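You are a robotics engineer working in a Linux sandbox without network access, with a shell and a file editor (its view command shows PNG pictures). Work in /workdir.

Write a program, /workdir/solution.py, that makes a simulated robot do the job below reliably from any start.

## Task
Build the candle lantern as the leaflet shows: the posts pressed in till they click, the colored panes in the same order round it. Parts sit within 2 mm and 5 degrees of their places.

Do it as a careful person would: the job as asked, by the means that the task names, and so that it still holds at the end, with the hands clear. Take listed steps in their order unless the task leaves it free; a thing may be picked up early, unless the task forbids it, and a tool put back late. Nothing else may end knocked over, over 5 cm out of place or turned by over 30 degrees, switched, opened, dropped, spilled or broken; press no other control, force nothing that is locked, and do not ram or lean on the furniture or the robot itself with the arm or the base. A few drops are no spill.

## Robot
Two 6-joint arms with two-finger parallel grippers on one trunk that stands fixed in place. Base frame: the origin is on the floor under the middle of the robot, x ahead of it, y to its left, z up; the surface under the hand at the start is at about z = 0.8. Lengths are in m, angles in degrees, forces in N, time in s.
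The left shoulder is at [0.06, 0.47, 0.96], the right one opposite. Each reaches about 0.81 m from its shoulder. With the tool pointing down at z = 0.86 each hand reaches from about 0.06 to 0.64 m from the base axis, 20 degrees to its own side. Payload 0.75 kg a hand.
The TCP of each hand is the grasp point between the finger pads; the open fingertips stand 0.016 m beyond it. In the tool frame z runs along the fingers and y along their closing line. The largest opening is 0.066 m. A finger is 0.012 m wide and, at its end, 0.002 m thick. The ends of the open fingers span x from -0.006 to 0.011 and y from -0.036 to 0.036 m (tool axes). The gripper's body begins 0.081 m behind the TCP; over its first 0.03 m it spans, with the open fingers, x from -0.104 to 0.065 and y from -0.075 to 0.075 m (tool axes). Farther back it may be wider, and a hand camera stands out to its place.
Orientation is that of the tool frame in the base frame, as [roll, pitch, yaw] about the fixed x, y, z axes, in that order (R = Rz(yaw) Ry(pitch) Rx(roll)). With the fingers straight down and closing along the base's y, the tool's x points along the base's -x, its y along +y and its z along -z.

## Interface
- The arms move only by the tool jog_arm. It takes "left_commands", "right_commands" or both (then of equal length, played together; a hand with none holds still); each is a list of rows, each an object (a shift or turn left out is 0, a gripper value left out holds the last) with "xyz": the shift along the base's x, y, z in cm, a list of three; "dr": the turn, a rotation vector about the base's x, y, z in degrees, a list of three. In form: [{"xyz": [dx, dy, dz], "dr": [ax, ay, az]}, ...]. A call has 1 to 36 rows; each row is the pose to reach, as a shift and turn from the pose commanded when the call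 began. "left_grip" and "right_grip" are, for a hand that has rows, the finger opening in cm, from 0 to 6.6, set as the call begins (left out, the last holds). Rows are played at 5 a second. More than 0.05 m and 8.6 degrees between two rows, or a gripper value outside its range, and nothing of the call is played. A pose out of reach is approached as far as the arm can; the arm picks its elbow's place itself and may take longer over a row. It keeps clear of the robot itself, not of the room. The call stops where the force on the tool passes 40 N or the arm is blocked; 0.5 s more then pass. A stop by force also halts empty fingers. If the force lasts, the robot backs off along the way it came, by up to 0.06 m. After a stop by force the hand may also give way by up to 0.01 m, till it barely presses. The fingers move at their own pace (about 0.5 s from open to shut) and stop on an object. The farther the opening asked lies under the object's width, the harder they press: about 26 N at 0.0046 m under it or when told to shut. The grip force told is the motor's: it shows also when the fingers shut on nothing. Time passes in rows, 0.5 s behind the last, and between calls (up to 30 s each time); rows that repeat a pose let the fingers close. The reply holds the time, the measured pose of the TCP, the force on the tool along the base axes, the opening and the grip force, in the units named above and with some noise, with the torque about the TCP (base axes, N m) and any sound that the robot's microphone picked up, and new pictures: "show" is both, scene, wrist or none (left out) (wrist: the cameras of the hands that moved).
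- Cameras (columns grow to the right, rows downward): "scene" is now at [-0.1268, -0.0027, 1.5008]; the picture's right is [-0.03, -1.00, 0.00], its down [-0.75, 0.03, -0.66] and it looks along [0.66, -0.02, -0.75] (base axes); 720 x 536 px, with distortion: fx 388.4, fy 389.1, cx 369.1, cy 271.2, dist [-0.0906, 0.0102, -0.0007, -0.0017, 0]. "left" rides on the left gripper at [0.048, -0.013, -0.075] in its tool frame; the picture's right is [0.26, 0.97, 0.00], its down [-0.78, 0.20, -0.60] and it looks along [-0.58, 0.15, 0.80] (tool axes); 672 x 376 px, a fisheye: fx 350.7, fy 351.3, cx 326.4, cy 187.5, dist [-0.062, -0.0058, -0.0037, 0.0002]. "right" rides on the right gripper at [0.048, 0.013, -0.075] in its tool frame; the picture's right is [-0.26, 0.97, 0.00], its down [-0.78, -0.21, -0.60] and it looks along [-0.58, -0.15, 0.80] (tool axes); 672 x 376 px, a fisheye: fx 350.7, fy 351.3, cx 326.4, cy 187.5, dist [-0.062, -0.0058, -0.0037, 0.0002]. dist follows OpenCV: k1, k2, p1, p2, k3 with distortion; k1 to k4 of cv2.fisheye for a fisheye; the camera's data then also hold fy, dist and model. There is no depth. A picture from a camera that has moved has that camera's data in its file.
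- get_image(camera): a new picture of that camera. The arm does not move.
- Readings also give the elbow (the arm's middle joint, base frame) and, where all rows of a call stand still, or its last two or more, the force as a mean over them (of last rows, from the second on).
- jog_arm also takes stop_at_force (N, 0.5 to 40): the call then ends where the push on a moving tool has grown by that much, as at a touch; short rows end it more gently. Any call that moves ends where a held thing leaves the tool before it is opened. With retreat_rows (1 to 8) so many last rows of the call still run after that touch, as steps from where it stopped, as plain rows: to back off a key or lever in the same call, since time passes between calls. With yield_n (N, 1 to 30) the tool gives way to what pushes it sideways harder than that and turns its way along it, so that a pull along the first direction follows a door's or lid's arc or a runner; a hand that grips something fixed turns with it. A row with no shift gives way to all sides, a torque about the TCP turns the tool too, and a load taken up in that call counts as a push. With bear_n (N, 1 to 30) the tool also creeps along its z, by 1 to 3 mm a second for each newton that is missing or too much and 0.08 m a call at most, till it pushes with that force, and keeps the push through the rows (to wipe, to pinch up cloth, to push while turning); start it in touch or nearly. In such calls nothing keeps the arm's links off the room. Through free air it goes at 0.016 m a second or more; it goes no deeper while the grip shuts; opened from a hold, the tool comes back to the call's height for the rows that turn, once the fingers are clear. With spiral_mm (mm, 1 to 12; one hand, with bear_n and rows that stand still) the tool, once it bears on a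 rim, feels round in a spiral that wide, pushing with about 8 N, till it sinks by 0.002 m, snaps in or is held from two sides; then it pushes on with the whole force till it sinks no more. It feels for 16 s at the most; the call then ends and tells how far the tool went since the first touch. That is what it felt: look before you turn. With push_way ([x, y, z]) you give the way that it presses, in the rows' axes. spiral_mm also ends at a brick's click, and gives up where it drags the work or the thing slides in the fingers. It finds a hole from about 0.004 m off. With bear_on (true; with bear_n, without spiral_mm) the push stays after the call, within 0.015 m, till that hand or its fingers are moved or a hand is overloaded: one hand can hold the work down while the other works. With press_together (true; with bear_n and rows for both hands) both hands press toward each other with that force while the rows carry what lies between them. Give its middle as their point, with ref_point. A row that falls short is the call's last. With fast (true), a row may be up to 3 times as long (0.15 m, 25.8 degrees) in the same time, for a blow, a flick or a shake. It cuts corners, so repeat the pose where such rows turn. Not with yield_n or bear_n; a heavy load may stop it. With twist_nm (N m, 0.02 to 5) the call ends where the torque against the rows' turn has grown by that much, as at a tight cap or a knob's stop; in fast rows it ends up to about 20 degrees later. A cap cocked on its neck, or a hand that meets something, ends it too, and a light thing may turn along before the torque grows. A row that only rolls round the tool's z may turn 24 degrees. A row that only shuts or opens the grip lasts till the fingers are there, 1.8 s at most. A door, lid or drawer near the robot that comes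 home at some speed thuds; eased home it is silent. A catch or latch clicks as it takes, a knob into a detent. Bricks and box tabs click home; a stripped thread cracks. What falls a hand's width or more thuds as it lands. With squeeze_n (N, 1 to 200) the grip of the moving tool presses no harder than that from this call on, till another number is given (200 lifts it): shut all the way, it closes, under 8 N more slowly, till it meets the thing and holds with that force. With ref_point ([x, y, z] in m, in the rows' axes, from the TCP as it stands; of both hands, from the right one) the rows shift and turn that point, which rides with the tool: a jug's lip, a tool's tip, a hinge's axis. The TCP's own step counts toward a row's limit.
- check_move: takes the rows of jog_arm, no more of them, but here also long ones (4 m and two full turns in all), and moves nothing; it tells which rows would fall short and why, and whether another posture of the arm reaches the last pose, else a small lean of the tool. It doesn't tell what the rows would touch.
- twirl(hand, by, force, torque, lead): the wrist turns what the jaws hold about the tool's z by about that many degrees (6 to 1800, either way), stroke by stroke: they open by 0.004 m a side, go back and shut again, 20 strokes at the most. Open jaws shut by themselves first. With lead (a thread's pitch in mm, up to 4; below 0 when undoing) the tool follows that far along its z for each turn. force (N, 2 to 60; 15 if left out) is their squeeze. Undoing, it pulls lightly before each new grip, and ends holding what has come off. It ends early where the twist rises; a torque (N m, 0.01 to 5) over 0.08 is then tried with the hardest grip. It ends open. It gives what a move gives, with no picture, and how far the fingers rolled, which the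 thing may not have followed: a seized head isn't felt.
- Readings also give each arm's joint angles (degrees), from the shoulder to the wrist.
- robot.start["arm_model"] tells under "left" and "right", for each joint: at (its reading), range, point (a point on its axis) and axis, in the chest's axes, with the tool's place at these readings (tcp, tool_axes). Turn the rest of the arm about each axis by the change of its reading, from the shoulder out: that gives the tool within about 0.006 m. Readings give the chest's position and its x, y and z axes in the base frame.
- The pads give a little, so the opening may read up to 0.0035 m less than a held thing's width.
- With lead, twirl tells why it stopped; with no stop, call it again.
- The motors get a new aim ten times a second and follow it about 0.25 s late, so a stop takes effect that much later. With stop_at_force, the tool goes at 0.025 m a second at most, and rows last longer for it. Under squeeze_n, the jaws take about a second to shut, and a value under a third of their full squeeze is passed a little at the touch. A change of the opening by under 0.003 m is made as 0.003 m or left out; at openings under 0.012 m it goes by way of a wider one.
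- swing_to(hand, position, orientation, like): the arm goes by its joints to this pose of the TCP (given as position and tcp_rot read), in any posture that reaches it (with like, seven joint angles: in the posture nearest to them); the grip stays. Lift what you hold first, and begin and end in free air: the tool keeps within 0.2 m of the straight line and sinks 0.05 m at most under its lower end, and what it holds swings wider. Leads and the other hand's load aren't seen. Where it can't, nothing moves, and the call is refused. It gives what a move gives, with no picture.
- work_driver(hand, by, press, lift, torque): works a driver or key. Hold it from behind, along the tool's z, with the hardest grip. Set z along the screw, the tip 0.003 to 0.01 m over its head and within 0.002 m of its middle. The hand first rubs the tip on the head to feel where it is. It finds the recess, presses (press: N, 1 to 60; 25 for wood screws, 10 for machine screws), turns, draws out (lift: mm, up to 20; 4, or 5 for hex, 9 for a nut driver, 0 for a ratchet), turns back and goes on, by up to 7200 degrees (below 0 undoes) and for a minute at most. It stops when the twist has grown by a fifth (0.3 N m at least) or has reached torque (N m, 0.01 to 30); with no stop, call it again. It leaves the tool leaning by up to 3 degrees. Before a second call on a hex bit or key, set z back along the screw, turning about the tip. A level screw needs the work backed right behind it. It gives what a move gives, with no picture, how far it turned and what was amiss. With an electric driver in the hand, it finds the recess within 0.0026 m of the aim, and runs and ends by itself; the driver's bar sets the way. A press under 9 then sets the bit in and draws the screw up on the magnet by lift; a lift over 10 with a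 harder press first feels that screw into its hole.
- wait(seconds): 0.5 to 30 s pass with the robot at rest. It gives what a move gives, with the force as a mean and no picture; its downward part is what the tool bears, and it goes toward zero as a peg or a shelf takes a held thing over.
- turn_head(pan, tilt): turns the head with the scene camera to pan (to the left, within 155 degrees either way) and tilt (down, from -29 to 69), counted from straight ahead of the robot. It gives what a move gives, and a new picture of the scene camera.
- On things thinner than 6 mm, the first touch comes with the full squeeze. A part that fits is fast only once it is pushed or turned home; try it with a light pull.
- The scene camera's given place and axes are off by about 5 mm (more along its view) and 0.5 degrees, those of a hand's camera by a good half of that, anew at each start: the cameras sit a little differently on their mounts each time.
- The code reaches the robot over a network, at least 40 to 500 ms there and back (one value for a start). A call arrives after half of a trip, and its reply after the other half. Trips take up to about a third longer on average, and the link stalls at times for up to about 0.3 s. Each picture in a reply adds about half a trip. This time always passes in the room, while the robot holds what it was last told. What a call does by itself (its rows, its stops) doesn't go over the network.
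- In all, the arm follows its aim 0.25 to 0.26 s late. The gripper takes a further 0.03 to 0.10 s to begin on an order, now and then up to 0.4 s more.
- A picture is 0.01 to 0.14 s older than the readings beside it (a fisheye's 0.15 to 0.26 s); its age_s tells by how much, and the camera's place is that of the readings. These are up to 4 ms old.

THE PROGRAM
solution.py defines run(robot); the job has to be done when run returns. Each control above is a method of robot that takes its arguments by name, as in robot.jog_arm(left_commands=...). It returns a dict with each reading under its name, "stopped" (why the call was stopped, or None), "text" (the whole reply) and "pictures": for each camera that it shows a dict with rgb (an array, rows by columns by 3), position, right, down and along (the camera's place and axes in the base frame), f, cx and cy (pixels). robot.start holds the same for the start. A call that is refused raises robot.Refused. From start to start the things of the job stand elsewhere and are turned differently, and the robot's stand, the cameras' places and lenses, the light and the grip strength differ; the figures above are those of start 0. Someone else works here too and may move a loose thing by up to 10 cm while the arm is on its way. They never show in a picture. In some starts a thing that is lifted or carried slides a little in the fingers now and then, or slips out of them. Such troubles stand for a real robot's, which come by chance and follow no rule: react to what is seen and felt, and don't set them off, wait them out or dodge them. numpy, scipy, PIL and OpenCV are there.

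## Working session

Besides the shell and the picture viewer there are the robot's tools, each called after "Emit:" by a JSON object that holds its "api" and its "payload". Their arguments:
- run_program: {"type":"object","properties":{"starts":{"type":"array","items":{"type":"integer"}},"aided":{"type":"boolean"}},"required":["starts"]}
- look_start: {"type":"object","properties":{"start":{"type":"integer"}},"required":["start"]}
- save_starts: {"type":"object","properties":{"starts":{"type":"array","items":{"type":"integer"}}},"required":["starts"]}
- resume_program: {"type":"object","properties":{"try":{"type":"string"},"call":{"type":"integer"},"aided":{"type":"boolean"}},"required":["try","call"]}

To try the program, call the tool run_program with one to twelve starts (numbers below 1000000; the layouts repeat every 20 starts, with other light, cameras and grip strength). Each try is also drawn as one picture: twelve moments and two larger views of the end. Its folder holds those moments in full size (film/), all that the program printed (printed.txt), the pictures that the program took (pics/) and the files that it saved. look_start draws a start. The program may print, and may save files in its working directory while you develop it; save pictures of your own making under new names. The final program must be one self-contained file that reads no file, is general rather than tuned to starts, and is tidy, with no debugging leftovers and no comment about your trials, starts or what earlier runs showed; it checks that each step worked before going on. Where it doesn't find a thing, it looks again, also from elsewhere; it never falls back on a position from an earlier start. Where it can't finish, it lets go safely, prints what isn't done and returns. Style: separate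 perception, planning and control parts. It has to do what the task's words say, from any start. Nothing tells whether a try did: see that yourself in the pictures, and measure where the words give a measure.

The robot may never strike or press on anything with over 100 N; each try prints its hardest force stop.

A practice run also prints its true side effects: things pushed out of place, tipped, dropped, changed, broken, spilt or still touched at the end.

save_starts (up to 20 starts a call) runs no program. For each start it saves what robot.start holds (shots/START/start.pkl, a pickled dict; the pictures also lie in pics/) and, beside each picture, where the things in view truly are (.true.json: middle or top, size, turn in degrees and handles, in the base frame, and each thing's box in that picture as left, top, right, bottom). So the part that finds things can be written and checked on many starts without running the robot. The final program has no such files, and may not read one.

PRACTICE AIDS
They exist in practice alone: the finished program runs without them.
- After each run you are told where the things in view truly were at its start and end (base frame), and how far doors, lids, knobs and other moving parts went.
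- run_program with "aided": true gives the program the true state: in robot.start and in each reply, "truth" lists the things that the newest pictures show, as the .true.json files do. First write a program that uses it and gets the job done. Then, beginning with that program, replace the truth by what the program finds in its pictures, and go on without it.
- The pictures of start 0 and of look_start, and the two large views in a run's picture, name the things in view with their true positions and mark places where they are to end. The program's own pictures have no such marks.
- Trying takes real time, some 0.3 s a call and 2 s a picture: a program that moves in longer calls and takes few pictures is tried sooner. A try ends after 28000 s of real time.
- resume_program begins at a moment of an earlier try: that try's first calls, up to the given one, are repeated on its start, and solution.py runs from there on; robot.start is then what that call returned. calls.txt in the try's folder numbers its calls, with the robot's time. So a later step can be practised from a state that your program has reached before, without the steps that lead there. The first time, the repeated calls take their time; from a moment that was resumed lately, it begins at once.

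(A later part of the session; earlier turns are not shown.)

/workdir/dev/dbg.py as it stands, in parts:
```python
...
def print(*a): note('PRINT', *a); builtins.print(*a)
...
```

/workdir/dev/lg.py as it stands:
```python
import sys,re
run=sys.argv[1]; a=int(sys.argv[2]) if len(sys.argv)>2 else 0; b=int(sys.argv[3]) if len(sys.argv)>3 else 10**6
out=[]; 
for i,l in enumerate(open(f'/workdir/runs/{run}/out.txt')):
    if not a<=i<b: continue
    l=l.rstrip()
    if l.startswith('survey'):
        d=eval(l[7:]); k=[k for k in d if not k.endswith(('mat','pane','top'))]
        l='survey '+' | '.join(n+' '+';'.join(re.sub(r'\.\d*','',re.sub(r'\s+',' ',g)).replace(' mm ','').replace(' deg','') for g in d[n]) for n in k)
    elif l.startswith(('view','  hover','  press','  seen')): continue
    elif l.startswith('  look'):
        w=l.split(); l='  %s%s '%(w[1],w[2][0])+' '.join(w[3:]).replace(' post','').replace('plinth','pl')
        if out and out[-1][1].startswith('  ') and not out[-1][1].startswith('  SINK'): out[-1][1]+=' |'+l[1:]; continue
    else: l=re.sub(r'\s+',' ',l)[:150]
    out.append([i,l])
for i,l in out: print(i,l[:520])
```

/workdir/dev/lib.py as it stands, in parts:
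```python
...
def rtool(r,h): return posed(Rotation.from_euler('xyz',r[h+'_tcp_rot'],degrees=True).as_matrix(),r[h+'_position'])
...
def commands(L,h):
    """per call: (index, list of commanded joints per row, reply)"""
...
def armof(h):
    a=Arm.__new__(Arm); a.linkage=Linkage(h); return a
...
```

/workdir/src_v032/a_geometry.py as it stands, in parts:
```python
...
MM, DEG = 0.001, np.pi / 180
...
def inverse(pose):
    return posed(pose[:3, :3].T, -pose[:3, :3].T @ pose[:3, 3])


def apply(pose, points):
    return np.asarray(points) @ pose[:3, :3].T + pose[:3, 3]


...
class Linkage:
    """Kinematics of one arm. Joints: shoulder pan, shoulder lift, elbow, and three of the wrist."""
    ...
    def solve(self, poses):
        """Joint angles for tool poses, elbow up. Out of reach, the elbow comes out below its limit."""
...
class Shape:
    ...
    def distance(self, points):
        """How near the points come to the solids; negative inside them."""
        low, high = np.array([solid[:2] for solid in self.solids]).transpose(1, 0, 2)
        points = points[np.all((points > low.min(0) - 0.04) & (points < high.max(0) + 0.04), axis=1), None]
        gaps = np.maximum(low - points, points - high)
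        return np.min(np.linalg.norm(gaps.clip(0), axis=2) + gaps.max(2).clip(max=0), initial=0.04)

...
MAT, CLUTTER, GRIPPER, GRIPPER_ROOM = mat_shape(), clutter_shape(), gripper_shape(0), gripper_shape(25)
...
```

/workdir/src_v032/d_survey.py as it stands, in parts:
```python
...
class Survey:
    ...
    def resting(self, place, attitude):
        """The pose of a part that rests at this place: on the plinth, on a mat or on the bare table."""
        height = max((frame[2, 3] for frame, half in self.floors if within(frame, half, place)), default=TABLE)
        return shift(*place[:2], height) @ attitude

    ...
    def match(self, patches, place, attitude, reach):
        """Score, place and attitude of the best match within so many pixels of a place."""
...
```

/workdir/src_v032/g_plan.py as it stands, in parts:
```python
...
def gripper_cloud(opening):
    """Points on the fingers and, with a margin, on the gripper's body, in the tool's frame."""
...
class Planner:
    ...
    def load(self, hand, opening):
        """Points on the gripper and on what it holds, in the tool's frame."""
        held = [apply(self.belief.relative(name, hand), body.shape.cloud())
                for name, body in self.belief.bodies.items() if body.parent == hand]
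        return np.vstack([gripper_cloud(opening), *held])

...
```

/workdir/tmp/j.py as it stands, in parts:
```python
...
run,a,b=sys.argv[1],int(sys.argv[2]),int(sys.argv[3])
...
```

```bash
cd /workdir; python3 dev/lg.py 032_start76 | grep -v RESULT | cut -c1-420
```

```text
0 ===== candle
1 survey plinth [428 56 818 ][ 0 0 -10] | fourth post [469 446 820 ][0 0 1] | third post [470 376 820 ][0 0 1] | second post [471 306 820 ][0 0 1] | first post [472 236 820 ][0 0 1] | candle [419 292 808 ][ 0 0 -1]
3   7l pl:249/0.97 mat:57/0.98 pane mat:65/0.69 | 9l pl:244/0.99 mat:3/0.00 pane mat:147/0.70 | 11l candle:69/0.91 second:100/0.94 first:119/0.85 | 13l candle:72/0.79 second:154/0.97 first:119/0.91
10 inspected 2 [414.19 303.67 806.97] mm [-0.2 -0. -1. ] deg
11 hold candle [ 2.9 0. 40.78] mm [ 0. -15. 0.] deg tilt 15
12   15l candle:110/0.91 second:150/0.92 first:123/0.86 | 17l candle:130/0.86 second:193/0.94 first:119/0.92
14 reach candle [2.14 0.44 0.64] mm [-0.1 0.4 0.2] deg
15 gripped #19 t74 F [-0.6, -0.1, -0.5] w 0.0353
16   21l candle:197/0.95
17 held [2.25 0.18 0.8 ] mm [-0.4 -0.2 -0.1] deg
18 DROPPED candle [ 433.01 264.14 1014.91] mm [ 29.2 141.6 -27. ] deg
19 PRINT While fitting the candle: practice drop.
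20 ===== candle
21 survey plinth [429 56 818 ][ 0 0 -9] | fourth post [462 447 820 ][0 0 3] | third post [465 377 820 ][0 0 3] | second post [469 307 820 ][0 0 3] | first post [473 237 820 ][0 0 3] | candle [432 256 828 ][ 24 87 -24];[458 247 828 ][ 122 9 -122]
23   32l pl:242/0.99 mat:63/1.00 pane mat:52/0.67 | 34l pl:243/0.99 mat:8/0.00 pane mat:144/0.67 | 36l pl:187/0.98 candle:52/0.38
30   38l pl:205/1.00 candle:54/0.28
33   40l pl:210/0.97 candle:55/0.35
36   42l pl:195/0.99 candle:54/0.19
39   44l candle:44/0.70 first:159/0.83 second:136/0.94
40 ends [0.63 0.5 ]
42 recognised [423.8 258.86 820.85] mm [ 0. -8.5 0. ] deg
43   46l candle:70/0.76 first:183/0.83 second:100/0.87
45 recognised [422.84 257.58 816.7 ] mm [-6.3 1.1 -0. ] deg
46   48l candle:71/0.79 first:134/0.55 second:82/0.71
48 recognised [422.75 259.74 817.32] mm [ 3.7 -4. 0. ] deg
49   50l candle:73/0.81 first:115/0.50 second:155/0.90
51 recognised [428.89 256.34 810.27] mm [-2.3 -5.6 0. ] deg
52   52l candle:74/0.68 first:101/0.99 second:116/0.88 | 54l candle:71/0.68 first:110/0.55 second:122/0.92
55 inspected 2 [427.53 257.05 810.08] mm [-2.2 -5.2 -0.1] deg
56 hold candle [ 2.6 1.5 42. ] mm [ 0. -0. 30.] deg tilt 0
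57   56l candle:99/0.56 first:165/0.47 second:223/0.94 | 58l candle:127/0.50 first:182/0.56 second:287/0.95
59 PRINT While fitting the candle: the candle has been moved.
60 ===== candle
61 survey plinth [429 55 818 ][ 0 0 -14] | fourth post [465 447 820 ][0 0 3] | third post [469 377 820 ][0 0 3] | second post [472 308 820 ][0 0 3] | first post [476 238 820 ][0 0 3] | candle [434 256 828 ][ 24 87 -24];[458 246 828 ][ 123 8 -123]
63   64l pl:238/1.00 mat:6/0.00 pane mat:153/0.91 | 66l pl:258/0.97 mat:57/1.00 pane mat:82/0.89 | 68l pl:203/1.00 candle:51/0.39
70   70l pl:217/0.90 candle:52/0.40
73   72l pl:180/1.00 candle:48/0.19
76   74l pl:201/0.89 candle:53/0.32
79 recognised [428.45 255.43 810.48] mm [-3.2 -5.6 0. ] deg
80   76l candle:77/0.75 first:95/0.94 second:122/0.92 | 78l candle:76/0.78 first:105/0.35 second:135/0.95
83 inspected 2 [427.7 256.98 810.29] mm [-2. -5.4 0.7] deg
84 hold candle [ 2.51 1.45 40.78] mm [ 3.9 -14.7 29.8] deg tilt 15
85   80l candle:107/0.65 first:191/0.37 second:249/0.96 | 82l candle:133/0.62 first:294/0.33 second:315/0.94
87 reach candle [1.7 1.22 2.68] mm [-0.4 0.2 0.4] deg
88 gripped #84 t307 F [-2.1, 0.3, -0.3] w 0.0378
89   86l candle:207/0.51
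90 held [0.91 2.59 1.61] mm [ 2.2 0.7 -0.1] deg
92   90r pl:187/0.94 candle:64/0.64 | 92r pl:169/0.91 candle:59/0.76 | 93l candle:203/0.53 pl:103/0.95 | 95r pl:162/0.94 candle:56/0.71 | 96l candle:202/0.53 pl:116/0.99 | 98r pl:165/0.96 candle:56/0.73 | 99l candle:205/0.54 pl:111/1.00 | 101r pl:163/0.91 candle:47/0.77 | 102l candle:185/0.26 pl:106/0.80
104 PRINT While fitting the candle: the candle cannot be brought over its place.
105 ===== candle
106 survey plinth [428 56 818 ][ 0 0 -11] | fourth post [462 447 820 ][0 0 3] | third post [465 377 820 ][0 0 3] | second post [469 307 820 ][0 0 3] | first post [473 237 820 ][0 0 3]
108   109l pl:56/0.14 mat:54/0.98 pane mat:18/0.78 | 111l pl:41/0.32 mat:48/1.00 pane mat:72/0.71 | 113l pl:52/0.46 mat:92/0.82 pane mat:46/1.00 | 115l pl:80/0.78 mat:40/1.00 pane mat:66/0.59
115 PRINT While fitting the candle: the plinth is not where it was.
116 ===== candle
117 survey plinth [429 56 818 ][ 0 0 -9] | fourth post [462 447 820 ][0 0 3] | third post [465 377 820 ][0 0 3] | second post [469 307 820 ][0 0 3] | first post [473 237 820 ][0 0 3]
119   121l pl:51/0.37 mat:36/0.97 pane mat:78/0.69 | 123l pl:59/0.41 mat:119/0.99 pane mat:47/0.89 | 125l pl:82/0.68 mat:0/0.00 pane mat:86/0.57 | 127l pl:0/0.00 mat:37/0.97 pane mat:30/0.33
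126 PRINT While fitting the candle: the plinth is not where it was.
127   129l candle:185/0.34 mat:44/1.00 pane mat:0/0.00 | 130l candle:205/0.59 mat:44/1.00 pane mat:0/0.00
129 STOPPED time_s: 461.9
130 left_position: [0.425, 0.2617, 0.8524]
131 left_tcp_rot: [-174.4, 11.8, -147.0]
132 left_contact_force: [2.7, -1.7, -0.5]
133 left_moment: [0.05, 0.1, 0.0]
134 left_width: 0.0376
135 left_grasp_force: 28.2
136 left_joint angles: [33.7, 17.4, 0.0, 109.8, -12.4, 43.6, 74.4]
137 left_elbow: [0.1821, 0.3892, 1.2289]
138 right_position: [0.2888, -0.6004, 1.0832]
139 right_tcp_rot: [179.9, -1.9, 179.2]
140 right_contact_force: [0.1, 0.2, -0.1]
141 right_moment: [0.01, -0.03, -0.01]
142 right_width: 0.0659
143 right_grasp_force: 0.1
144 right_joint angles: [-29.0, -16.9, 0.0, 103.4, -0.9, 95.3, -28.3]
145 right_elbow: [0.0341, -0.455, 1.264]
146 left joints allow a turn about the tool's z of: [250.0, -100.0]
147 chest position: [0.0, -0.0, 0.9599]
148 chest axes: [[1.0, 0.0, 0.0], [0.0, 1.0, 0.0], [0.0, 0.0, 1.0]]
149 head pan, tilt: [-0.1, 50.0]
150 stopped in row 10 (left hand): the force on the tool changed by as much as was asked; the commanded pose now lies on the row's line, as far along as t
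151 set down #131 t462 F [2.7, -1.7, -0.5] w 0.0376 stopped in row 10 (left hand): the force on the tool changed by as much as was asked; the commanded po
152 [5.78 4.17 2.95] mm [ 0.7 -1.5 0.1] deg
153 PRINT END 474.4 left ['candle', 'first post'] []
```

View /workdir/runs/032_start76/film.png

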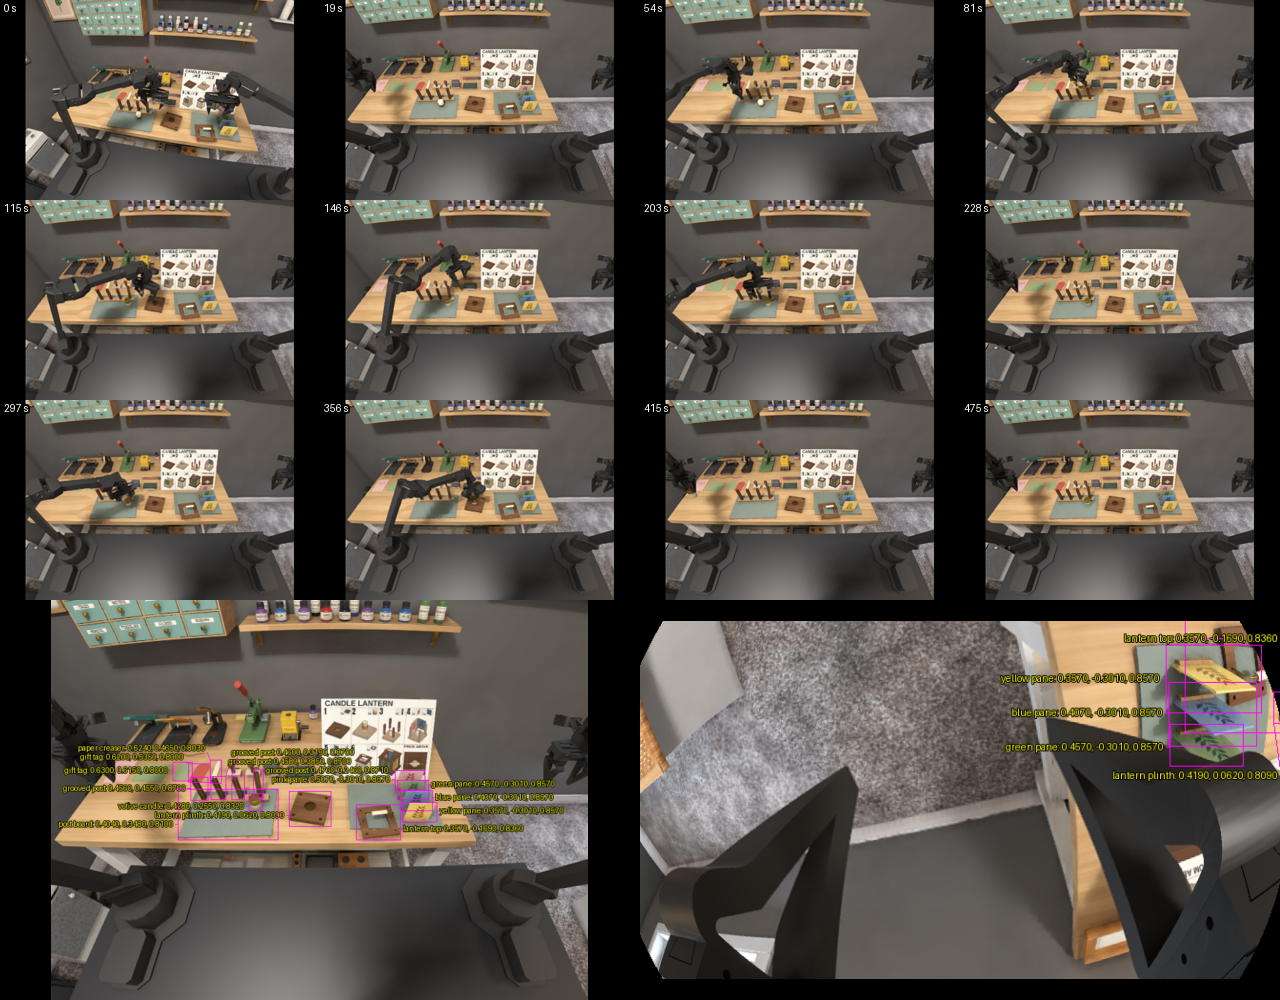

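```bash
cd /workdir; python3 dev/lg.py 032_start75 | grep -v RESULT | cut -c1-260 | awk '/DROPPED candle/{f=1} f' | head -60
```

```text
18 DROPPED candle [ 402.16 378.1 1009.95] mm [-52.8 142.9 -30. ] deg
19 PRINT While fitting the candle: practice drop.
20 ===== candle
21 survey plinth [436 97 818 ][ 0 0 -32] | fourth post [469 496 820 ][0 0 0] | third post [469 426 820 ][0 0 0] | second post [469 356 820 ][0 0 0] | first post [469 286 820 ][0 0 0] | candle [376 333 828 ][ 44 81 -44]
23   32l pl:227/0.97 mat:60/0.97 pane mat:11/0.00 | 34l pl:218/0.99 mat:20/1.00 pane mat:88/0.81 | 36l pl:194/0.98 candle:51/0.57
30   38l pl:200/0.97 candle:50/0.54
33   40l pl:196/0.97 candle:46/0.28
36   42l pl:210/0.96 candle:53/0.53
39   44l candle:54/0.98 second:161/0.99 first:97/0.96
40 ends [0.73 0.28]
42   46l candle:59/0.90 second:97/0.92 first:161/0.98
43 ends [0.7 0.31]
44 inspected 2 [372.7 325.77 827.68] mm [ 41.9 88.1 -38.2] deg
45 hold candle [-5.03 0. 28.82] mm [ -0. -110. -0.] deg tilt 110
46   48l candle:79/0.95 second:9/0.00 first:265/0.94 | 50l candle:90/0.88 second:51/0.86 first:287/0.95
48 reach candle [ 2.64 -0.22 1.74] mm [0.2 0.3 0.2] deg
49 gripped #52 t188 F [0.8, 0.0, 0.1] w 0.037
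50   54l candle:146/0.87
51 held [-2.13 -0.06 2.01] mm [-0.4 -0.9 0.1] deg
52 rest [367.05 448.57 828.35] mm [-69.7 69.4 69.1] deg
53   56l candle:146/0.93 mat:48/1.00 pane mat:0/0.00
54 STOPPED time_s: 204.5
55 left_position: [0.352, 0.4755, 0.8295]
56 left_tcp_rot: [179.1, 17.9, -82.4]
57 left_contact_force: [-1.5, -0.2, 5.8]
58 left_moment: [-0.11, 0.0, -0.09]
59 left_width: 0.037
60 left_grasp_force: 32.6
61 left_joint angles: [10.2, 9.9, 0.0, 128.9, -22.0, 49.9, 123.5]
62 left_elbow: [0.169, 0.4499, 1.245]
63 right_position: [0.3006, -0.5986, 1.0897]
64 right_tcp_rot: [178.9, 0.9, 179.9]
65 right_contact_force: [0.2, -0.2, 0.5]
66 right_moment: [0.01, 0.0, 0.0]
67 right_width: 0.066
68 right_grasp_force: 0.1
69 right_joint angles: [-29.1, -16.3, 0.0, 101.6, 1.4, 94.5, -29.0]
70 right_elbow: [0.0369, -0.457, 1.2651]
71 left joints allow a turn about the tool's z of: [300.0, -50.0]
72 chest position: [-0.0, -0.0, 0.96]
73 chest axes: [[1.0, 0.0, 0.0001], [0.0, 1.0, 0.0001], [-0.0001, -0.0001, 1.0]]
74 head pan, tilt: [0.1, 50.0]
75 stopped in row 9 (left hand): the force on the tool changed by as much as was asked; the commanded pose now lies on the row's line, as far along as th
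76 set down #57 t204 F [-1.5, -0.2, 5.8] w 0.037 stopped in row 9 (left hand): the force on the tool changed by as much as was asked; the commanded pose 
77 [0.9 1.49 0.9 ] mm [ 0.4 -0.4 0.4] deg
79   62l candle:68/0.94 third:94/0.91 fourth:157/0.97
80 ends [0.71 0.29]
82   64l candle:58/0.93 fourth:94/0.95 third:72/0.96
83 ends [0.69 0.27]
84 inspected 2 [374.62 451.84 827.91] mm [-71.9 69.6 69.6] deg
85 hold candle [-3.5 0. 34.6] mm [ 0. -60. 0.] deg tilt 60
86   66l candle:105/0.82 third:0/0.00 fourth:150/0.95 | 68l candle:127/0.74 third:0/0.00 fourth:118/0.97
88 reach candle [ 2.99 -2.38 -0.82] mm [ 0.7 1. -0.8] deg
89 gripped #70 t243 F [-2.7, -0.4, 0.8] w 0.038
90   72l candle:173/0.79
91 held [2.65 0.32 1.11] mm [ 0.7 0.4 -0.1] deg
93   76r pl:140/0.89 candle:41/1.00 | 78r pl:132/0.95 candle:41/0.98 | 79l candle:172/0.80 pl:82/0.98 | 81r pl:126/0.90 candle:38/0.97 | 82l candle:171/0.73 pl:92/0.98 | 84r pl:124/0.94 candle:37/0.92 | 85l candle:170/0.80 pl:102/0.99 | 87r pl:125/0.95 candle:
330 PRINT While fitting the candle: the candle does not go in.
331 ===== candle
332 survey plinth [434 98 818 ][ 0 0 -33] | fourth post [469 496 820 ][0 0 0] | third post [469 426 820 ][0 0 0] | second post [469 356 820 ][0 0 0] | first post [469 286 820 ][0 0 0]
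```

```bash
cd /workdir; sed -n 93,345p runs/032_start75/out.txt | grep -E "SINK|seen|hover|PRINT" | cut -c1-190 | head -60; echo; python3 dev/lg.py 032_start75 332 420 | cut -c1-260 | head -30
```

```text
  hover [[4.28, -3.89, 12.41], [4.28, -3.89, 12.41]] side 5.79 dq [ 0.49  0.53 -0.29  0.78  1.22  0.  ]
  hover [[4.94, -0.49, 5.77], [4.94, -0.49, 5.77]] side 6.07 dq [ 0.66  0.4  -0.12  0.    0.68  0.56]
  hover [[4.86, 0.65, 4.77], [4.86, 0.65, 4.77]] side 4.86 dq [ 0.53 -0.01  0.35  0.   -0.27  0.49]
  hover [[5.64, -0.43, 4.81], [5.64, -0.43, 4.81]] side 6.54 dq [ 0.49  0.35 -0.7   1.1   0.69 -0.6 ]
  hover [[4.76, -1.17, 4.34], [4.76, -1.17, 4.34]] side 4.54 dq [ 0.49 -0.44  1.03  0.   -0.55  0.32]
  hover [[4.66, -1.31, 4.79], [4.66, -1.31, 4.79]] side 5.01 dq [ 0.34 -0.05 -0.    0.94  0.09 -0.72]
  hover [[3.79, -0.75, 5.21], [3.79, -0.75, 5.21]] side 3.82 dq [ 0.41 -0.01  0.47  0.   -0.21  0.  ]
  hover [[4.16, -0.26, 4.4], [4.16, -0.26, 4.4]] side 4.60 dq [ 0.27  0.09 -0.41  1.08  0.24 -0.32]
  hover [[2.73, 0.08, 3.8], [2.73, 0.08, 3.8]] side 3.36 dq [ 0.36  0.29 -0.24  0.    0.43  0.  ]
  hover [[3.97, -0.82, 4.79], [3.97, -0.82, 4.79]] side 4.19 dq [ 0.27  0.   -0.11  0.93  0.1   0.  ]
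  hover [[3.64, -0.22, 4.73], [3.64, -0.22, 4.73]] side 3.53 dq [ 0.38 -0.11  0.51  0.   -0.33  0.45]
  hover [[4.65, 0.12, 4.78], [4.65, 0.12, 4.78]] side 5.08 dq [ 0.29  0.12 -0.49  1.17  0.14 -0.66]
  hover [[3.23, 2.03, 3.84], [3.23, 2.03, 3.84]] side 3.78 dq [ 0.41  0.23 -0.22  0.    0.13  0.  ]
  hover [[4.16, 1.27, 4.2], [4.16, 1.27, 4.2]] side 4.62 dq [ 0.28  0.02 -0.39  1.03  0.03 -0.5 ]
  hover [[3.17, 0.4, 4.36], [3.17, 0.4, 4.36]] side 3.84 dq [ 0.26  0.14 -0.3   0.73  0.26 -0.44]
  hover [[3.48, 0.93, 4.34], [3.48, 0.93, 4.34]] side 3.90 dq [ 0.42  0.06  0.19  0.   -0.06  0.  ]
  hover [[4.06, -0.38, 4.66], [4.06, -0.38, 4.66]] side 4.79 dq [ 0.28 -0.03 -0.16  1.1   0.15 -0.59]
  hover [[3.32, 0.37, 4.23], [3.32, 0.37, 4.23]] side 3.31 dq [ 0.36 -0.25  0.63  0.   -0.44  0.  ]
  hover [[3.69, -0.7, 4.4], [3.69, -0.7, 4.4]] side 4.29 dq [ 0.24  0.1  -0.39  1.03  0.3  -0.49]
  hover [[3.12, -0.85, 5.46], [3.12, -0.85, 5.46]] side 3.71 dq [ 0.23  0.3  -0.39  0.79  0.33 -0.5 ]
  hover [[3.89, -0.45, 4.89], [3.89, -0.45, 4.89]] side 4.22 dq [0.46 0.14 0.18 0.   0.07 0.  ]
  hover [[4.29, -0.03, 5.09], [4.29, -0.03, 5.09]] side 4.87 dq [ 0.28  0.28 -0.64  1.13  0.36 -0.35]
  hover [[3.31, 0.26, 4.27], [3.31, 0.26, 4.27]] side 3.33 dq [ 0.36 -0.01  0.27  0.   -0.17  0.45]
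  hover [[4.2, 0.41, 2.94], [4.2, 0.41, 2.94]] side 4.51 dq [ 0.27 -0.11 -0.37  1.    0.11 -0.59]
  hover [[3.46, 0.01, 4.74], [3.46, 0.01, 4.74]] side 3.20 dq [ 0.16  0.25 -0.46  0.77  0.26 -0.55]
  hover [[3.55, -1.3, 5.03], [3.55, -1.3, 5.03]] side 3.07 dq [ 0.16  0.    0.05  0.75  0.05 -0.36]
  hover [[3.54, -0.7, 5.88], [3.54, -0.7, 5.88]] side 2.88 dq [ 0.31  0.16  0.34  0.   -0.1   0.37]
  hover [[4.36, -1.45, 4.73], [4.36, -1.45, 4.73]] side 4.31 dq [ 0.15 -0.06 -0.17  1.26  0.15 -0.59]
  hover [[3.28, -0.75, 4.17], [3.28, -0.75, 4.17]] side 2.60 dq [ 0.28 -0.06  0.39  0.   -0.07  0.  ]
  hover [[4.1, -0.21, 5.2], [4.1, -0.21, 5.2]] side 3.71 dq [ 0.18  0.15 -0.33  0.93  0.09 -0.55]
  hover [[3.8, 0.37, 4.51], [3.8, 0.37, 4.51]] side 4.56 dq [ 0.49 -0.02  0.3   0.   -0.28  0.  ]
  hover [[3.89, -0.37, 4.29], [3.89, -0.37, 4.29]] side 5.41 dq [ 0.33  0.19 -0.65  1.19  0.45 -0.55]
  hover [[3.26, -0.33, 4.48], [3.26, -0.33, 4.48]] side 4.43 dq [0.48 0.13 0.12 0.   0.1  0.  ]
  hover [[3.73, 0.17, 3.86], [3.73, 0.17, 3.86]] side 4.93 dq [ 0.35  0.13 -0.51  0.93  0.3  -0.31]
  hover [[3.15, -0.86, 4.93], [3.15, -0.86, 4.93]] side 3.90 dq [ 0.42 -0.12  0.59  0.   -0.33  0.28]
  hover [[3.89, -1.58, 5.46], [3.89, -1.58, 5.46]] side 5.23 dq [ 0.25 -0.01 -0.19  1.34  0.05 -0.73]
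  hover [[2.82, -0.69, 3.59], [2.82, -0.69, 3.59]] side 2.42 dq [ 0.26 -0.13  0.31  0.   -0.26  0.  ]
  hover [[3.62, -0.75, 4.29], [3.62, -0.75, 4.29]] side 3.84 dq [ 0.13  0.   -0.41  1.16  0.01 -0.45]
  hover [[2.52, -0.61, 4.29], [2.52, -0.61, 4.29]] side 2.25 dq [ 0.24  0.05  0.16  0.   -0.15  0.33]
  hover [[3.67, 0.2, 3.62], [3.67, 0.2, 3.62]] side 4.00 dq [ 0.16  0.14 -0.74  1.1   0.2  -0.63]
  hover [[2.22, -1.81, 5.16], [2.22, -1.81, 5.16]] side 2.20 dq [0.24 0.18 0.16 0.   0.08 0.  ]
  hover [[3.39, -1.54, 5.42], [3.39, -1.54, 5.42]] side 3.31 dq [ 0.18  0.09 -0.12  0.85  0.01  0.  ]
  hover [[3.02, 0.43, 4.6], [3.02, 0.43, 4.6]] side 2.47 dq [ 0.27 -0.05  0.42  0.   -0.19  0.59]
  hover [[3.89, 1.49, 4.45], [3.89, 1.49, 4.45]] side 4.15 dq [ 0.15  0.24 -0.78  1.19  0.28 -0.71]
  hover [[2.74, 0.67, 4.11], [2.74, 0.67, 4.11]] side 2.41 dq [0.26 0.08 0.13 0.   0.04 0.  ]
  hover [[3.95, 0.59, 4.84], [3.95, 0.59, 4.84]] side 3.91 dq [ 0.17  0.09 -0.37  1.08  0.12 -0.48]
  hover [[3.24, 0.13, 3.84], [3.24, 0.13, 3.84]] side 2.57 dq [ 0.28 -0.24  0.59  0.   -0.29  0.  ]
  hover [[3.82, 0.36, 3.49], [3.82, 0.36, 3.49]] side 4.02 dq [ 0.18  0.03 -0.45  1.09  0.39 -0.37]
  hover [[3.31, -0.15, 4.22], [3.31, -0.15, 4.22]] side 4.65 dq [ 0.34 -0.04 -0.08  0.81  0.13 -0.41]
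  hover [[3.22, 0.71, 4.58], [3.22, 0.71, 4.58]] side 4.51 dq [ 0.05 -0.44  0.05  1.52 -0.76 -0.89]
  hover [[1.66, 0.57, 3.79], [1.66, 0.57, 3.79]] side 2.80 dq [ 0.3  -0.    0.17  0.   -0.05  0.  ]
  hover [[2.29, -0.11, 4.12], [2.29, -0.11, 4.12]] side 3.39 dq [ 0.23 -0.1   0.07  0.67 -0.02  0.  ]
  hover [[1.61, -0.73, 3.98], [1.61, -0.73, 3.98]] side 3.00 dq [ 0.33 -0.07  0.41  0.    0.06  0.31]
  hover [[2.82, 0.73, 3.86], [2.82, 0.73, 3.86]] side 3.97 dq [ 0.24 -0.09 -0.17  0.86 -0.07 -0.51]
  hover [[2.35, 1.59, 4.95], [2.35, 1.59, 4.95]] side 2.72 dq [ 0.3   0.01  0.34  0.   -0.29  0.3 ]
  hover [[3.12, 2.12, 3.78], [3.12, 2.12, 3.78]] side 4.21 dq [ 0.18  0.08 -0.59  1.1   0.16 -0.78]
  hover [[2.09, 1.27, 4.66], [2.09, 1.27, 4.66]] side 2.61 dq [ 0.28  0.01  0.32  0.   -0.16  0.43]
  hover [[3.23, 1.97, 4.47], [3.23, 1.97, 4.47]] side 3.71 dq [ 0.2  -0.06 -0.16  0.89 -0.21 -0.45]
  hover [[2.36, 1.25, 4.68], [2.36, 1.25, 4.68]] side 2.99 dq [ 0.32  0.08  0.22  0.   -0.07  0.  ]
  hover [[3.15, 1.39, 4.78], [3.15, 1.39, 4.78]] side 3.79 dq [ 0.17 -0.05 -0.13  0.99 -0.17 -0.5 ]

332 survey plinth [434 98 818 ][ 0 0 -33] | fourth post [469 496 820 ][0 0 0] | third post [469 426 820 ][0 0 0] | second post [469 356 820 ][0 0 0] | first post [469 286 820 ][0 0 0]
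334   321l pl:51/0.98 mat:62/1.00 pane mat:0/0.00 | 323l pl:55/1.00 mat:163/0.82 pane mat:45/0.56 | 326r pl:138/0.91 candle:37/0.81 | 328r pl:137/0.95 candle:39/1.00 | 329l candle:172/0.79 pl:90/0.98 | 331r pl:133/0.91 candle:35/0.97 | 332l candle:172/0.81 pl:
347  SINK [0. 0.] [[1.15, 0.65, -6.76], [1.15, 0.65, -6.76]] F [-1.8 4.9 1.7] free 1.1 q [ 64.23 47.05 78.16 -59.57 76.96 127.16]
348   337r pl:130/0.93 candle:29/0.93 | 338l candle:125/0.76 pl:181/0.96
351 lowered #338 t749 F [-1.8, 4.9, 1.7] w 0.0376
352 [[1.04, 0.68, -6.72], [1.04, 0.68, -6.72]] release 0.0
353   340r pl:130/0.95 candle:29/0.93 | 341l candle:119/0.76 pl:203/0.97
355 lowered #341 t754 F [-3.1, 6.0, 1.6] w 0.0376
356 [[0.33, 0.18, -10.4], [0.33, 0.18, -10.4]] release 0.0
357   345r pl:165/0.87 candle:42/0.90
358 RESULT candle Sighting(points=42, match=0.9047619047619048) [-1.26 0.63 -0.5 ] mm [0.6 0.6 0. ] deg ('true', [0.423, 0.09, 0.831], -166.0, 0, ('rel', 
359 ===== first post
360 hold first post [ 3. 0. 62.] mm [ 0. -0. 0.] deg tilt 0
361   348l first:128/0.93 second:135/0.91 | 350l first:122/0.92 second:180/0.97
363 reach first post [ 1.11 -0.15 1.93] mm [0. 0.2 0.2] deg
364 gripped #352 t790 F [1.2, 0.1, -0.3] w 0.0152
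365   354l first:258/0.89
366 held [ 1.2 -0.29 1.8 ] mm [-1. 0.3 1.7] deg
367 DROPPED first post [456.2 251.02 909.7 ] mm [-15.2 165.1 -41.6] deg
368 PRINT While fitting the first post: practice drop.
369 ===== first post
370 survey plinth [435 97 818 ][ 0 0 -32] | fourth post [469 496 820 ][0 0 0] | third post [469 426 820 ][0 0 0] | second post [469 356 820 ][0 0 0] | first post [429 213 816 ][-90 52 90]
372   365l pl:202/0.95 mat:59/0.97 pane mat:8/0.00 | 367l pl:183/0.98 mat:188/0.91 pane mat:56/0.86 | 369l pl:131/0.99 first:82/0.48
377 RESULT first post Sighting(points=82, match=0.47560975609756095) [-0. 0. 0.] mm [0. 0. 0.] deg ('true', [0.393, 0.249, 0.816], 31.0, 90, ('rel', [-112
379   371l pl:190/0.98 first:166/0.27
380 RESULT first post Sighting(points=166, match=0.26506024096385544) [0. 0. 0.] mm [0. 0. 0.] deg ('true', [0.393, 0.249, 0.816], 31.0, 90, ('rel', [-112
382   373l pl:137/0.99 first:176/0.40
383 RESULT first post Sighting(points=176, match=0.3977272727272727) [-0. 0. 0.] mm [0. 0. 0.] deg ('true', [0.393, 0.249, 0.816], 31.0, 90, ('rel', [-112
385   375l pl:206/0.95 first:90/0.19
386 RESULT first post Sighting(points=90, match=0.18888888888888888) [-0. -0. 0.] mm [0. 0. 0.] deg ('true', [0.393, 0.249, 0.816], 31.0, 90, ('rel', [-11
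```

```bash
cd /workdir; cat tmp/j.py; python3 - <<'E'
exec(open('/workdir/dev/lib.py').read())
L=pickle.load(open('runs/032_start75/log.pkl','rb'))
for i,C,r in commands(L,'left'):
    if 76<i<125 or 324<i<340:
        q=Linkage('left').solve(rtool(r,'left')); a=armof('left')
        print(i,'q',(q/DEG).round(2),'cmd-rest',((C[-1]-a.resting(q))/DEG).round(2),r['left_contact_force'])
E
```

```text
exec(open('/workdir/dev/lib.py').read())
run,a,b=sys.argv[1],int(sys.argv[2]),int(sys.argv[3])
L=pickle.load(open(run+'/log.pkl','rb'))
for h in HANDS:
  for i,C,r in commands(L,h):
    if a<=i<=b: print(i,h[0],'cmd',C[-1]/DEG,'q',Linkage(h).solve(rtool(r,h))/DEG,'F',r[h+'_contact_force'], 'tcp',np.array(r[h+'_position'])*1000)
for n in range(a,b):
    if glob.glob(f'{run}/bel_{n:03d}.pkl'):
        B,pic,h,names=lookdata(run,n); print(n,'plinth',step_of(B.pose('plinth'))*[1e3,1e3,1e3,1/DEG,1/DEG,1/DEG], [ (k,step_of(B.relative(k,h)@DOWN)*[1e3,1e3,1e3,1/DEG,1/DEG,1/DEG]) for k in B.children(h)])
77 q [ 63.8   43.23  79.22 -60.08  76.43 125.14] cmd-rest [ 0.44  0.76 -0.39  0.48  1.2   0.  ] [-0.4, -0.2, -0.8]
80 q [ 63.8   44.34  79.39 -60.61  75.97 127.01] cmd-rest [ 0.82  1.27 -0.68  0.53  1.34  0.25] [-2.0, 6.8, 1.7]
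83 q [ 63.82  45.26  79.1  -60.26  76.5  126.97] cmd-rest [ 0.72  1.42 -0.91  0.43  1.65  0.04] [-2.8, 6.6, 1.1]
86 q [ 63.96  45.59  79.16 -60.79  77.1  127.59] cmd-rest [ 0.77  1.45 -0.99  0.54  1.34 -0.06] [-2.8, 5.5, 1.1]
89 q [ 64.01  45.51  79.41 -61.2   76.62 128.12] cmd-rest [ 0.73  1.37 -0.72  0.41  1.51 -0.04] [-2.6, 6.5, 2.2]
92 q [ 64.07  46.11  78.28 -60.59  77.54 127.66] cmd-rest [ 0.68  1.08 -0.36  0.49  1.11 -0.14] [-2.8, 6.9, 1.5]
95 q [ 64.09  45.75  78.96 -61.03  76.97 128.3 ] cmd-rest [ 0.71  1.2  -0.37  0.45  1.32 -0.16] [-2.2, 5.5, 1.0]
98 q [ 64.1   45.69  78.82 -60.63  77.15 127.8 ] cmd-rest [ 0.59  1.27 -0.52  0.54  1.21 -0.22] [-2.8, 6.1, 0.5]
101 q [ 64.15  45.62  79.32 -61.06  76.9  127.84] cmd-rest [ 0.61  1.31 -0.67  0.43  1.33 -0.04] [-2.1, 5.0, 0.8]
104 q [ 64.14  45.39  79.38 -60.45  76.56 127.6 ] cmd-rest [ 0.53  1.58 -1.12  0.47  1.87 -0.23] [-2.7, 4.6, 1.2]
107 q [ 64.13  45.71  79.01 -60.93  76.93 127.58] cmd-rest [ 0.63  1.27 -0.57  0.49  1.41  0.01] [-1.3, 4.7, 0.5]
110 q [ 64.13  45.73  78.85 -60.62  77.23 127.56] cmd-rest [ 0.52  1.28 -0.63  0.62  1.16  0.02] [-1.4, 6.8, 2.0]
113 q [ 64.12  45.59  79.37 -61.17  76.97 128.12] cmd-rest [ 0.64  1.32 -0.68  0.56  1.27 -0.08] [-3.0, 6.2, 1.2]
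116 q [ 64.16  45.32  79.75 -60.59  76.82 127.96] cmd-rest [ 0.54  1.56 -1.29  0.57  1.59 -0.36] [-3.1, 7.0, 1.4]
119 q [ 64.17  45.54  79.61 -61.09  77.01 128.18] cmd-rest [ 0.64  1.33 -0.8   0.5   1.29 -0.22] [-2.7, 6.3, 1.2]
122 q [ 64.17  45.44  79.51 -60.82  76.77 128.11] cmd-rest [ 0.53  1.44 -1.01  0.77  1.62 -0.43] [-2.8, 5.8, 1.0]
327 q [ 64.11  43.4   79.09 -59.22  77.46 125.87] cmd-rest [ 0.08  0.35 -0.27  0.38 -0.05 -0.5 ] [1.0, -0.1, -0.5]
330 q [ 64.12  44.3   79.53 -59.33  76.52 127.17] cmd-rest [ 0.38  0.99 -0.81  0.11  0.29  0.12] [-2.9, 6.3, 2.0]
333 q [ 64.19  45.51  78.68 -59.29  77.07 127.12] cmd-rest [ 0.29  0.66 -0.37 -0.04 -0.23  0.06] [-1.8, 6.5, 1.1]
336 q [ 64.23  47.05  78.16 -59.57  76.96 127.16] cmd-rest [ 0.21  0.63 -0.48  0.28 -0.32 -0.04] [-1.8, 4.9, 1.7]
339 q [ 64.28  47.55  77.91 -59.53  76.88 126.91] cmd-rest [ 0.09  0.74 -0.5   0.24 -0.26 -0.23] [-3.1, 6.0, 1.6]
```

```bash
cd /workdir; python3 - <<'E'
exec(open('/workdir/dev/lib.py').read())
L=pickle.load(open('runs/032_start75/log.pkl','rb'))
for i in (77,101,330):
    r=L[i][2]; l,rt=rtool(r,'left'),rtool(r,'right')
    print(i,l[:3,3],l[:3,2],rt[:3,3],rt[:3,2],'gap',GRIPPER.distance(apply(inverse(l)@rt,gripper_cloud(.066)))/MM, r['left_elbow'],r['right_elbow'])
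print(L[101][2]['text'][-500:])
E
ls runs/032_start75/film | head -20
```

```text
77 [0.43 0.1  0.87] [ 0.73  0.43 -0.53] [ 0.45 -0.07  1.02] [-0.04  0.34 -0.94] gap 40.0 [0.1701, 0.246, 1.1369] [0.2282, -0.3298, 1.1732]
101 [0.43 0.11 0.85] [ 0.73  0.45 -0.52] [ 0.45 -0.07  1.03] [-0.04  0.34 -0.94] gap 40.0 [0.1721, 0.239, 1.1271] [0.229, -0.3299, 1.1728]
330 [0.42 0.11 0.86] [ 0.72  0.44 -0.54] [ 0.44 -0.08  1.02] [-0.04  0.29 -0.96] gap 40.0 [0.17, 0.2429, 1.133] [0.222, -0.331, 1.179]
239, 1.1271]
right_position: [0.45, -0.0716, 1.0254]
right_tcp_rot: [-179.9, 20.2, -83.2]
right_contact_force: [-0.6, -1.0, 0.5]
right_moment: [-0.04, 0.01, -0.04]
right_width: 0.066
right_grasp_force: 0.0
right_joint angles: [39.7, 34.6, 0.0, 47.8, 16.8, 86.4, -56.5]
right_elbow: [0.229, -0.3299, 1.1728]
left joints allow a turn about the tool's z of: [300.0, -40.0]
chest position: [0.0001, 0.0001, 0.96]
chest axes: [[1.0, 0.0, 0.0], [0.0, 1.0, 0.0], [0.0, 0.0, 1.0]]
head pan, tilt: [0.1, 50.0]
00_0s.png
01_51s.png
02_87s.png
03_148s.png
04_200s.png
05_286s.png
06_355s.png
07_490s.png
08_607s.png
09_814s.png
10_918s.png
11_1053s.png
```

```bash
cd /workdir; sed -i 's/if l.startswith((.view.,/if re.match(r"(left|right|chest|head|stopped in|RESULT)",l): continue\n    elif l.startswith(("view",/; s/    elif l.startswith((.view.,/    elif re.match(r"(left|right|chest|head|stopped in|RESULT)",l): continue\n    elif l.startswith(("view",/' dev/lg.py; cat > dev/lg.py <<'E'
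import sys,re
run=sys.argv[1]; a=int(sys.argv[2]) if len(sys.argv)>2 else 0; b=int(sys.argv[3]) if len(sys.argv)>3 else 10**6
out=[]
for i,l in enumerate(open(f'/workdir/runs/{run}/out.txt')):
    if not a<=i<b: continue
    l=l.rstrip()
    if l.startswith('survey'):
        d=eval(l[7:]); k=[k for k in d if not k.endswith(('mat','pane','top','second post','third post','fourth post'))]
        l='survey '+' | '.join(n+' '+';'.join(re.sub(r'\.\d*','',re.sub(r'\s+',' ',g)).replace(' mm ','').replace(' deg','') for g in d[n]) for n in k)
    elif re.match(r'(view|  hover|  press|  seen|left|right|chest|head|stopped in|RESULT|\[\[|lowered)',l): continue
    elif l.startswith('  look'):
        w=l.split(); l='  %s%s '%(w[1],w[2][0])+' '.join(w[3:]).replace(' post','').replace('plinth','pl')
        if out and out[-1][1].startswith('  ') and not out[-1][1].startswith('  SINK'): out[-1][1]+=' |'+l[1:]; continue
    else: l=re.sub(r'\s+',' ',l)[:110]
    out.append([i,l])
for i,l in out: print(i,l[:300])
E
python3 dev/lg.py 032_start70 | awk '/DROPPED candle/{f=1} f' | head -50; python3 dev/lg.py 032_start82 | awk '/DROPPED candle/{f=1} f' | head -32;  python3 dev/lg.py 032_start64 | grep -E "STOPPED|PRINT|rest|hold"
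```

```text
30 DROPPED candle [ 633.14 346.62 1019.29] mm [ 7.2 142.3 -21.5] deg
31 PRINT While fitting the candle: practice drop.
32 ===== candle
33 survey plinth [494 65 818 ][ 0 0 -4] | first post [592 196 820 ][0 0 0] | candle [684 366 820 ][-87 55 87]
35   46l pl:237/0.96 mat:135/0.97 pane mat:3/0.00 | 48l pl:224/1.00 mat:83/0.99 pane mat:39/0.85 | 50l pl:181/0.97 candle:52/0.44 | 52l pl:207/0.99 candle:50/0.42 | 54l pl:199/0.86 candle:54/0.22 | 56l pl:209/0.98 candle:56/0.25
51 recognised [671.13 362.57 798.46] mm [-4.1 7.5 -0.1] deg
52   58l candle:33/0.70 third:65/0.94 fourth:184/0.96
54 recognised [677.31 311.9 821.35] mm [-59.7 64.9 69.9] deg
55   60l candle:26/0.69 third:117/0.99 second:162/0.98
56 ends [0.66]
58 recognised [667.79 326.68 797.29] mm [-2.3 -1.9 -0. ] deg
59   62l candle:54/0.93 third:0/0.00 second:0/0.00 | 64l candle:59/0.83 third:129/0.91 second:166/0.97
62 inspected 2 [668.5 329.17 796.82] mm [-1.1 -1.4 0.3] deg
63 PRINT While fitting the candle: the candle is out of reach.
64 ===== candle
65 survey plinth [495 65 818 ][ 0 0 -5] | first post [592 196 820 ][0 0 0] | candle [683 364 820 ][-87 55 87]
67   70l pl:215/0.97 mat:139/0.98 pane mat:4/0.00 | 72l pl:223/0.98 mat:82/0.99 pane mat:39/0.85 | 74l pl:197/1.00 candle:50/0.40 | 76l pl:201/0.96 candle:56/0.43 | 78l pl:207/0.99 candle:55/0.27 | 80l pl:196/0.90 candle:52/0.21 | 82l candle:45/0.44 third:113/0.95 fourth:189/0.98 | 84l candle:66/0.33 t
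87 recognised [649.66 356.7 819.66] mm [ 7.3 79.4 -7.3] deg
88   86l candle:37/0.65 third:147/0.95 fourth:101/0.84
89 PRINT While fitting the candle: the candle cannot be found.
90 ===== candle
91 survey plinth [494 65 818 ][ 0 0 -4] | first post [592 196 820 ][0 0 0] | candle [683 364 820 ][-87 55 87]
93   92l pl:238/0.97 mat:134/0.98 pane mat:1/0.00 | 94l pl:236/1.00 mat:84/0.95 pane mat:70/0.83 | 96l pl:208/1.00 candle:55/0.40 | 98l pl:164/0.98 candle:43/0.44 | 100l pl:204/1.00 candle:50/0.36 | 102l pl:155/1.00 candle:43/0.35
109 recognised [653.23 420.21 825. ] mm [-1.2 92. 1.4] deg
110   104l candle:26/0.73 fourth:156/0.97 third:110/0.95
111 ends [0.51 0.7 ]
113   106l candle:76/0.25 fourth:110/0.93 | 108l candle:69/0.32 fourth:54/0.94
116 PRINT While fitting the candle: the candle cannot be found.
117 ===== candle
118 survey plinth [494 65 818 ][ 0 0 -4] | first post [592 196 820 ][0 0 0] | candle [684 366 820 ][-87 55 87]
120   114l pl:243/1.00 mat:83/0.94 pane mat:73/0.85 | 116l pl:185/0.97 mat:110/1.00 pane mat:29/0.86 | 118l pl:216/0.97 candle:54/0.26 | 120l pl:192/0.86 candle:52/0.25 | 122l pl:180/0.99 candle:43/0.42 | 124l pl:123/0.99 candle:38/0.24 | 126l candle:55/0.29 third:47/0.96 fourth:106/0.88 | 128l candle:4
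141 PRINT While fitting the candle: the candle cannot be found.
142 PRINT END 445.8 left ['candle', 'first post'] []
30 DROPPED candle [460.47 62.72 913.68] mm [ 53.1 132.8 31.8] deg
31 PRINT While fitting the candle: practice drop.
32 ===== candle
33 survey plinth [335 13 818 ][ 0 0 -5] | first post [439 149 820 ][0 0 0] | candle [479 44 820 ][ 50 79 -50]
35   48l pl:240/0.99 mat:84/0.99 pane mat:152/0.76 | 50l pl:242/0.98 mat:103/0.99 pane mat:46/0.67 | 52l pl:189/0.99 candle:51/0.37 | 54l pl:200/0.97 candle:56/0.43 | 56l pl:177/0.99 candle:45/0.42 | 58l pl:175/0.99 candle:42/0.52 | 60l candle:55/0.93 first:153/0.96
52 ends [0.69 0.26]
54   62l candle:54/0.94 first:3/0.00
55 ends [0.69 0.28]
56 inspected 2 [482.34 43.5 818.07] mm [ 46.7 83.3 -44.8] deg
57 hold candle [-5.03 0. 28.82] mm [ -0. -110. -0.] deg tilt 110
58   64l candle:76/0.89 first:0/0.00 | 66l candle:85/0.76 first:0/0.00
60 reach candle [-3.62 -0.14 -3.49] mm [-0.1 -0.8 0.1] deg
61 gripped #68 t203 F [1.0, -2.6, 1.1] w 0.0355
62   70l candle:141/0.84
63 held [ 0.99 0.27 -3.06] mm [-0.1 2.7 0.4] deg
64 rest [343.61 322.63 828.18] mm [-69.1 69.5 69.2] deg
65   73l candle:140/0.83 mat:68/1.00 pane mat:0/0.00
66 set down #74 t220 F [-3.4, 1.1, 6.7] w 0.0353
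67 [1.15 1.59 3.56] mm [-0. -0.9 0.3] deg
69   79l candle:66/0.98 third:95/0.92 fourth:93/0.98
70 ends [0.75 0.28]
72   81l candle:69/0.93 fourth:119/0.95 third:143/0.93
73 ends [0.81 0.3 ]
74 inspected 2 [353.05 325.44 826.74] mm [-69. 72.2 66.5] deg
75 PRINT While fitting the candle: the candle is out of reach.
76 ===== candle
77 survey plinth [335 13 818 ][ 0 0 -4] | first post [436 149 820 ][0 0 0] | candle [351 324 828 ][-71 67 71]
79   88l pl:241/0.99 mat:105/0.99 pane mat:48/0.67 | 90l pl:234/0.96 mat:78/0.99 pane mat:118/0.78 | 92l pl:195/0.98 candle:51/0.43 | 94l pl:188/0.98 candle:53/0.43 | 96l pl:190/1.00 candle:51/0.24 | 98l pl:183/0.99 candle:45/0.38 | 100l candle:67/1.00 third:93/0.90 fourth:100/0.95
96 ends [0.73 0.28]
98   102l candle:69/0.96 fourth:124/0.96 third:143/0.92
99 ends [0.81 0.3 ]
100 inspected 2 [353.62 325.88 827.11] mm [-69.5 72.3 66.6] deg
11 hold candle [ 2.98 0. 42.37] mm [ 0. -7. 0.] deg tilt 7
19 PRINT While fitting the candle: practice drop.
43 hold candle [ 1.49 2.58 42.37] mm [ 3.7 -6.3 59.9] deg tilt 7
73 hold first post [ 3. 0. 62.] mm [ 0. -0. 0.] deg tilt 0
81 PRINT While fitting the first post: practice drop.
107 hold first post [-10. 0. 43.] mm [ -0. -90. -0.] deg tilt 90
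114 rest [377.6 326.52 816.38] mm [ 111.6 27.5 -112. ] deg
116 STOPPED time_s: 351.0
150 hold first post [-11.5 0. 67.4] mm [-90. 0. 155.9] deg tilt 60
157 rest [333.53 303.32 818.43] mm [ 0.1 0.1 57.7] deg
166 hold first post [ 3. 0. 62.] mm [ 0. -0. 0.] deg tilt 0
465 PRINT While fitting the first post: the first post does not go in.
498 PRINT END 1012.0 left [] []
```

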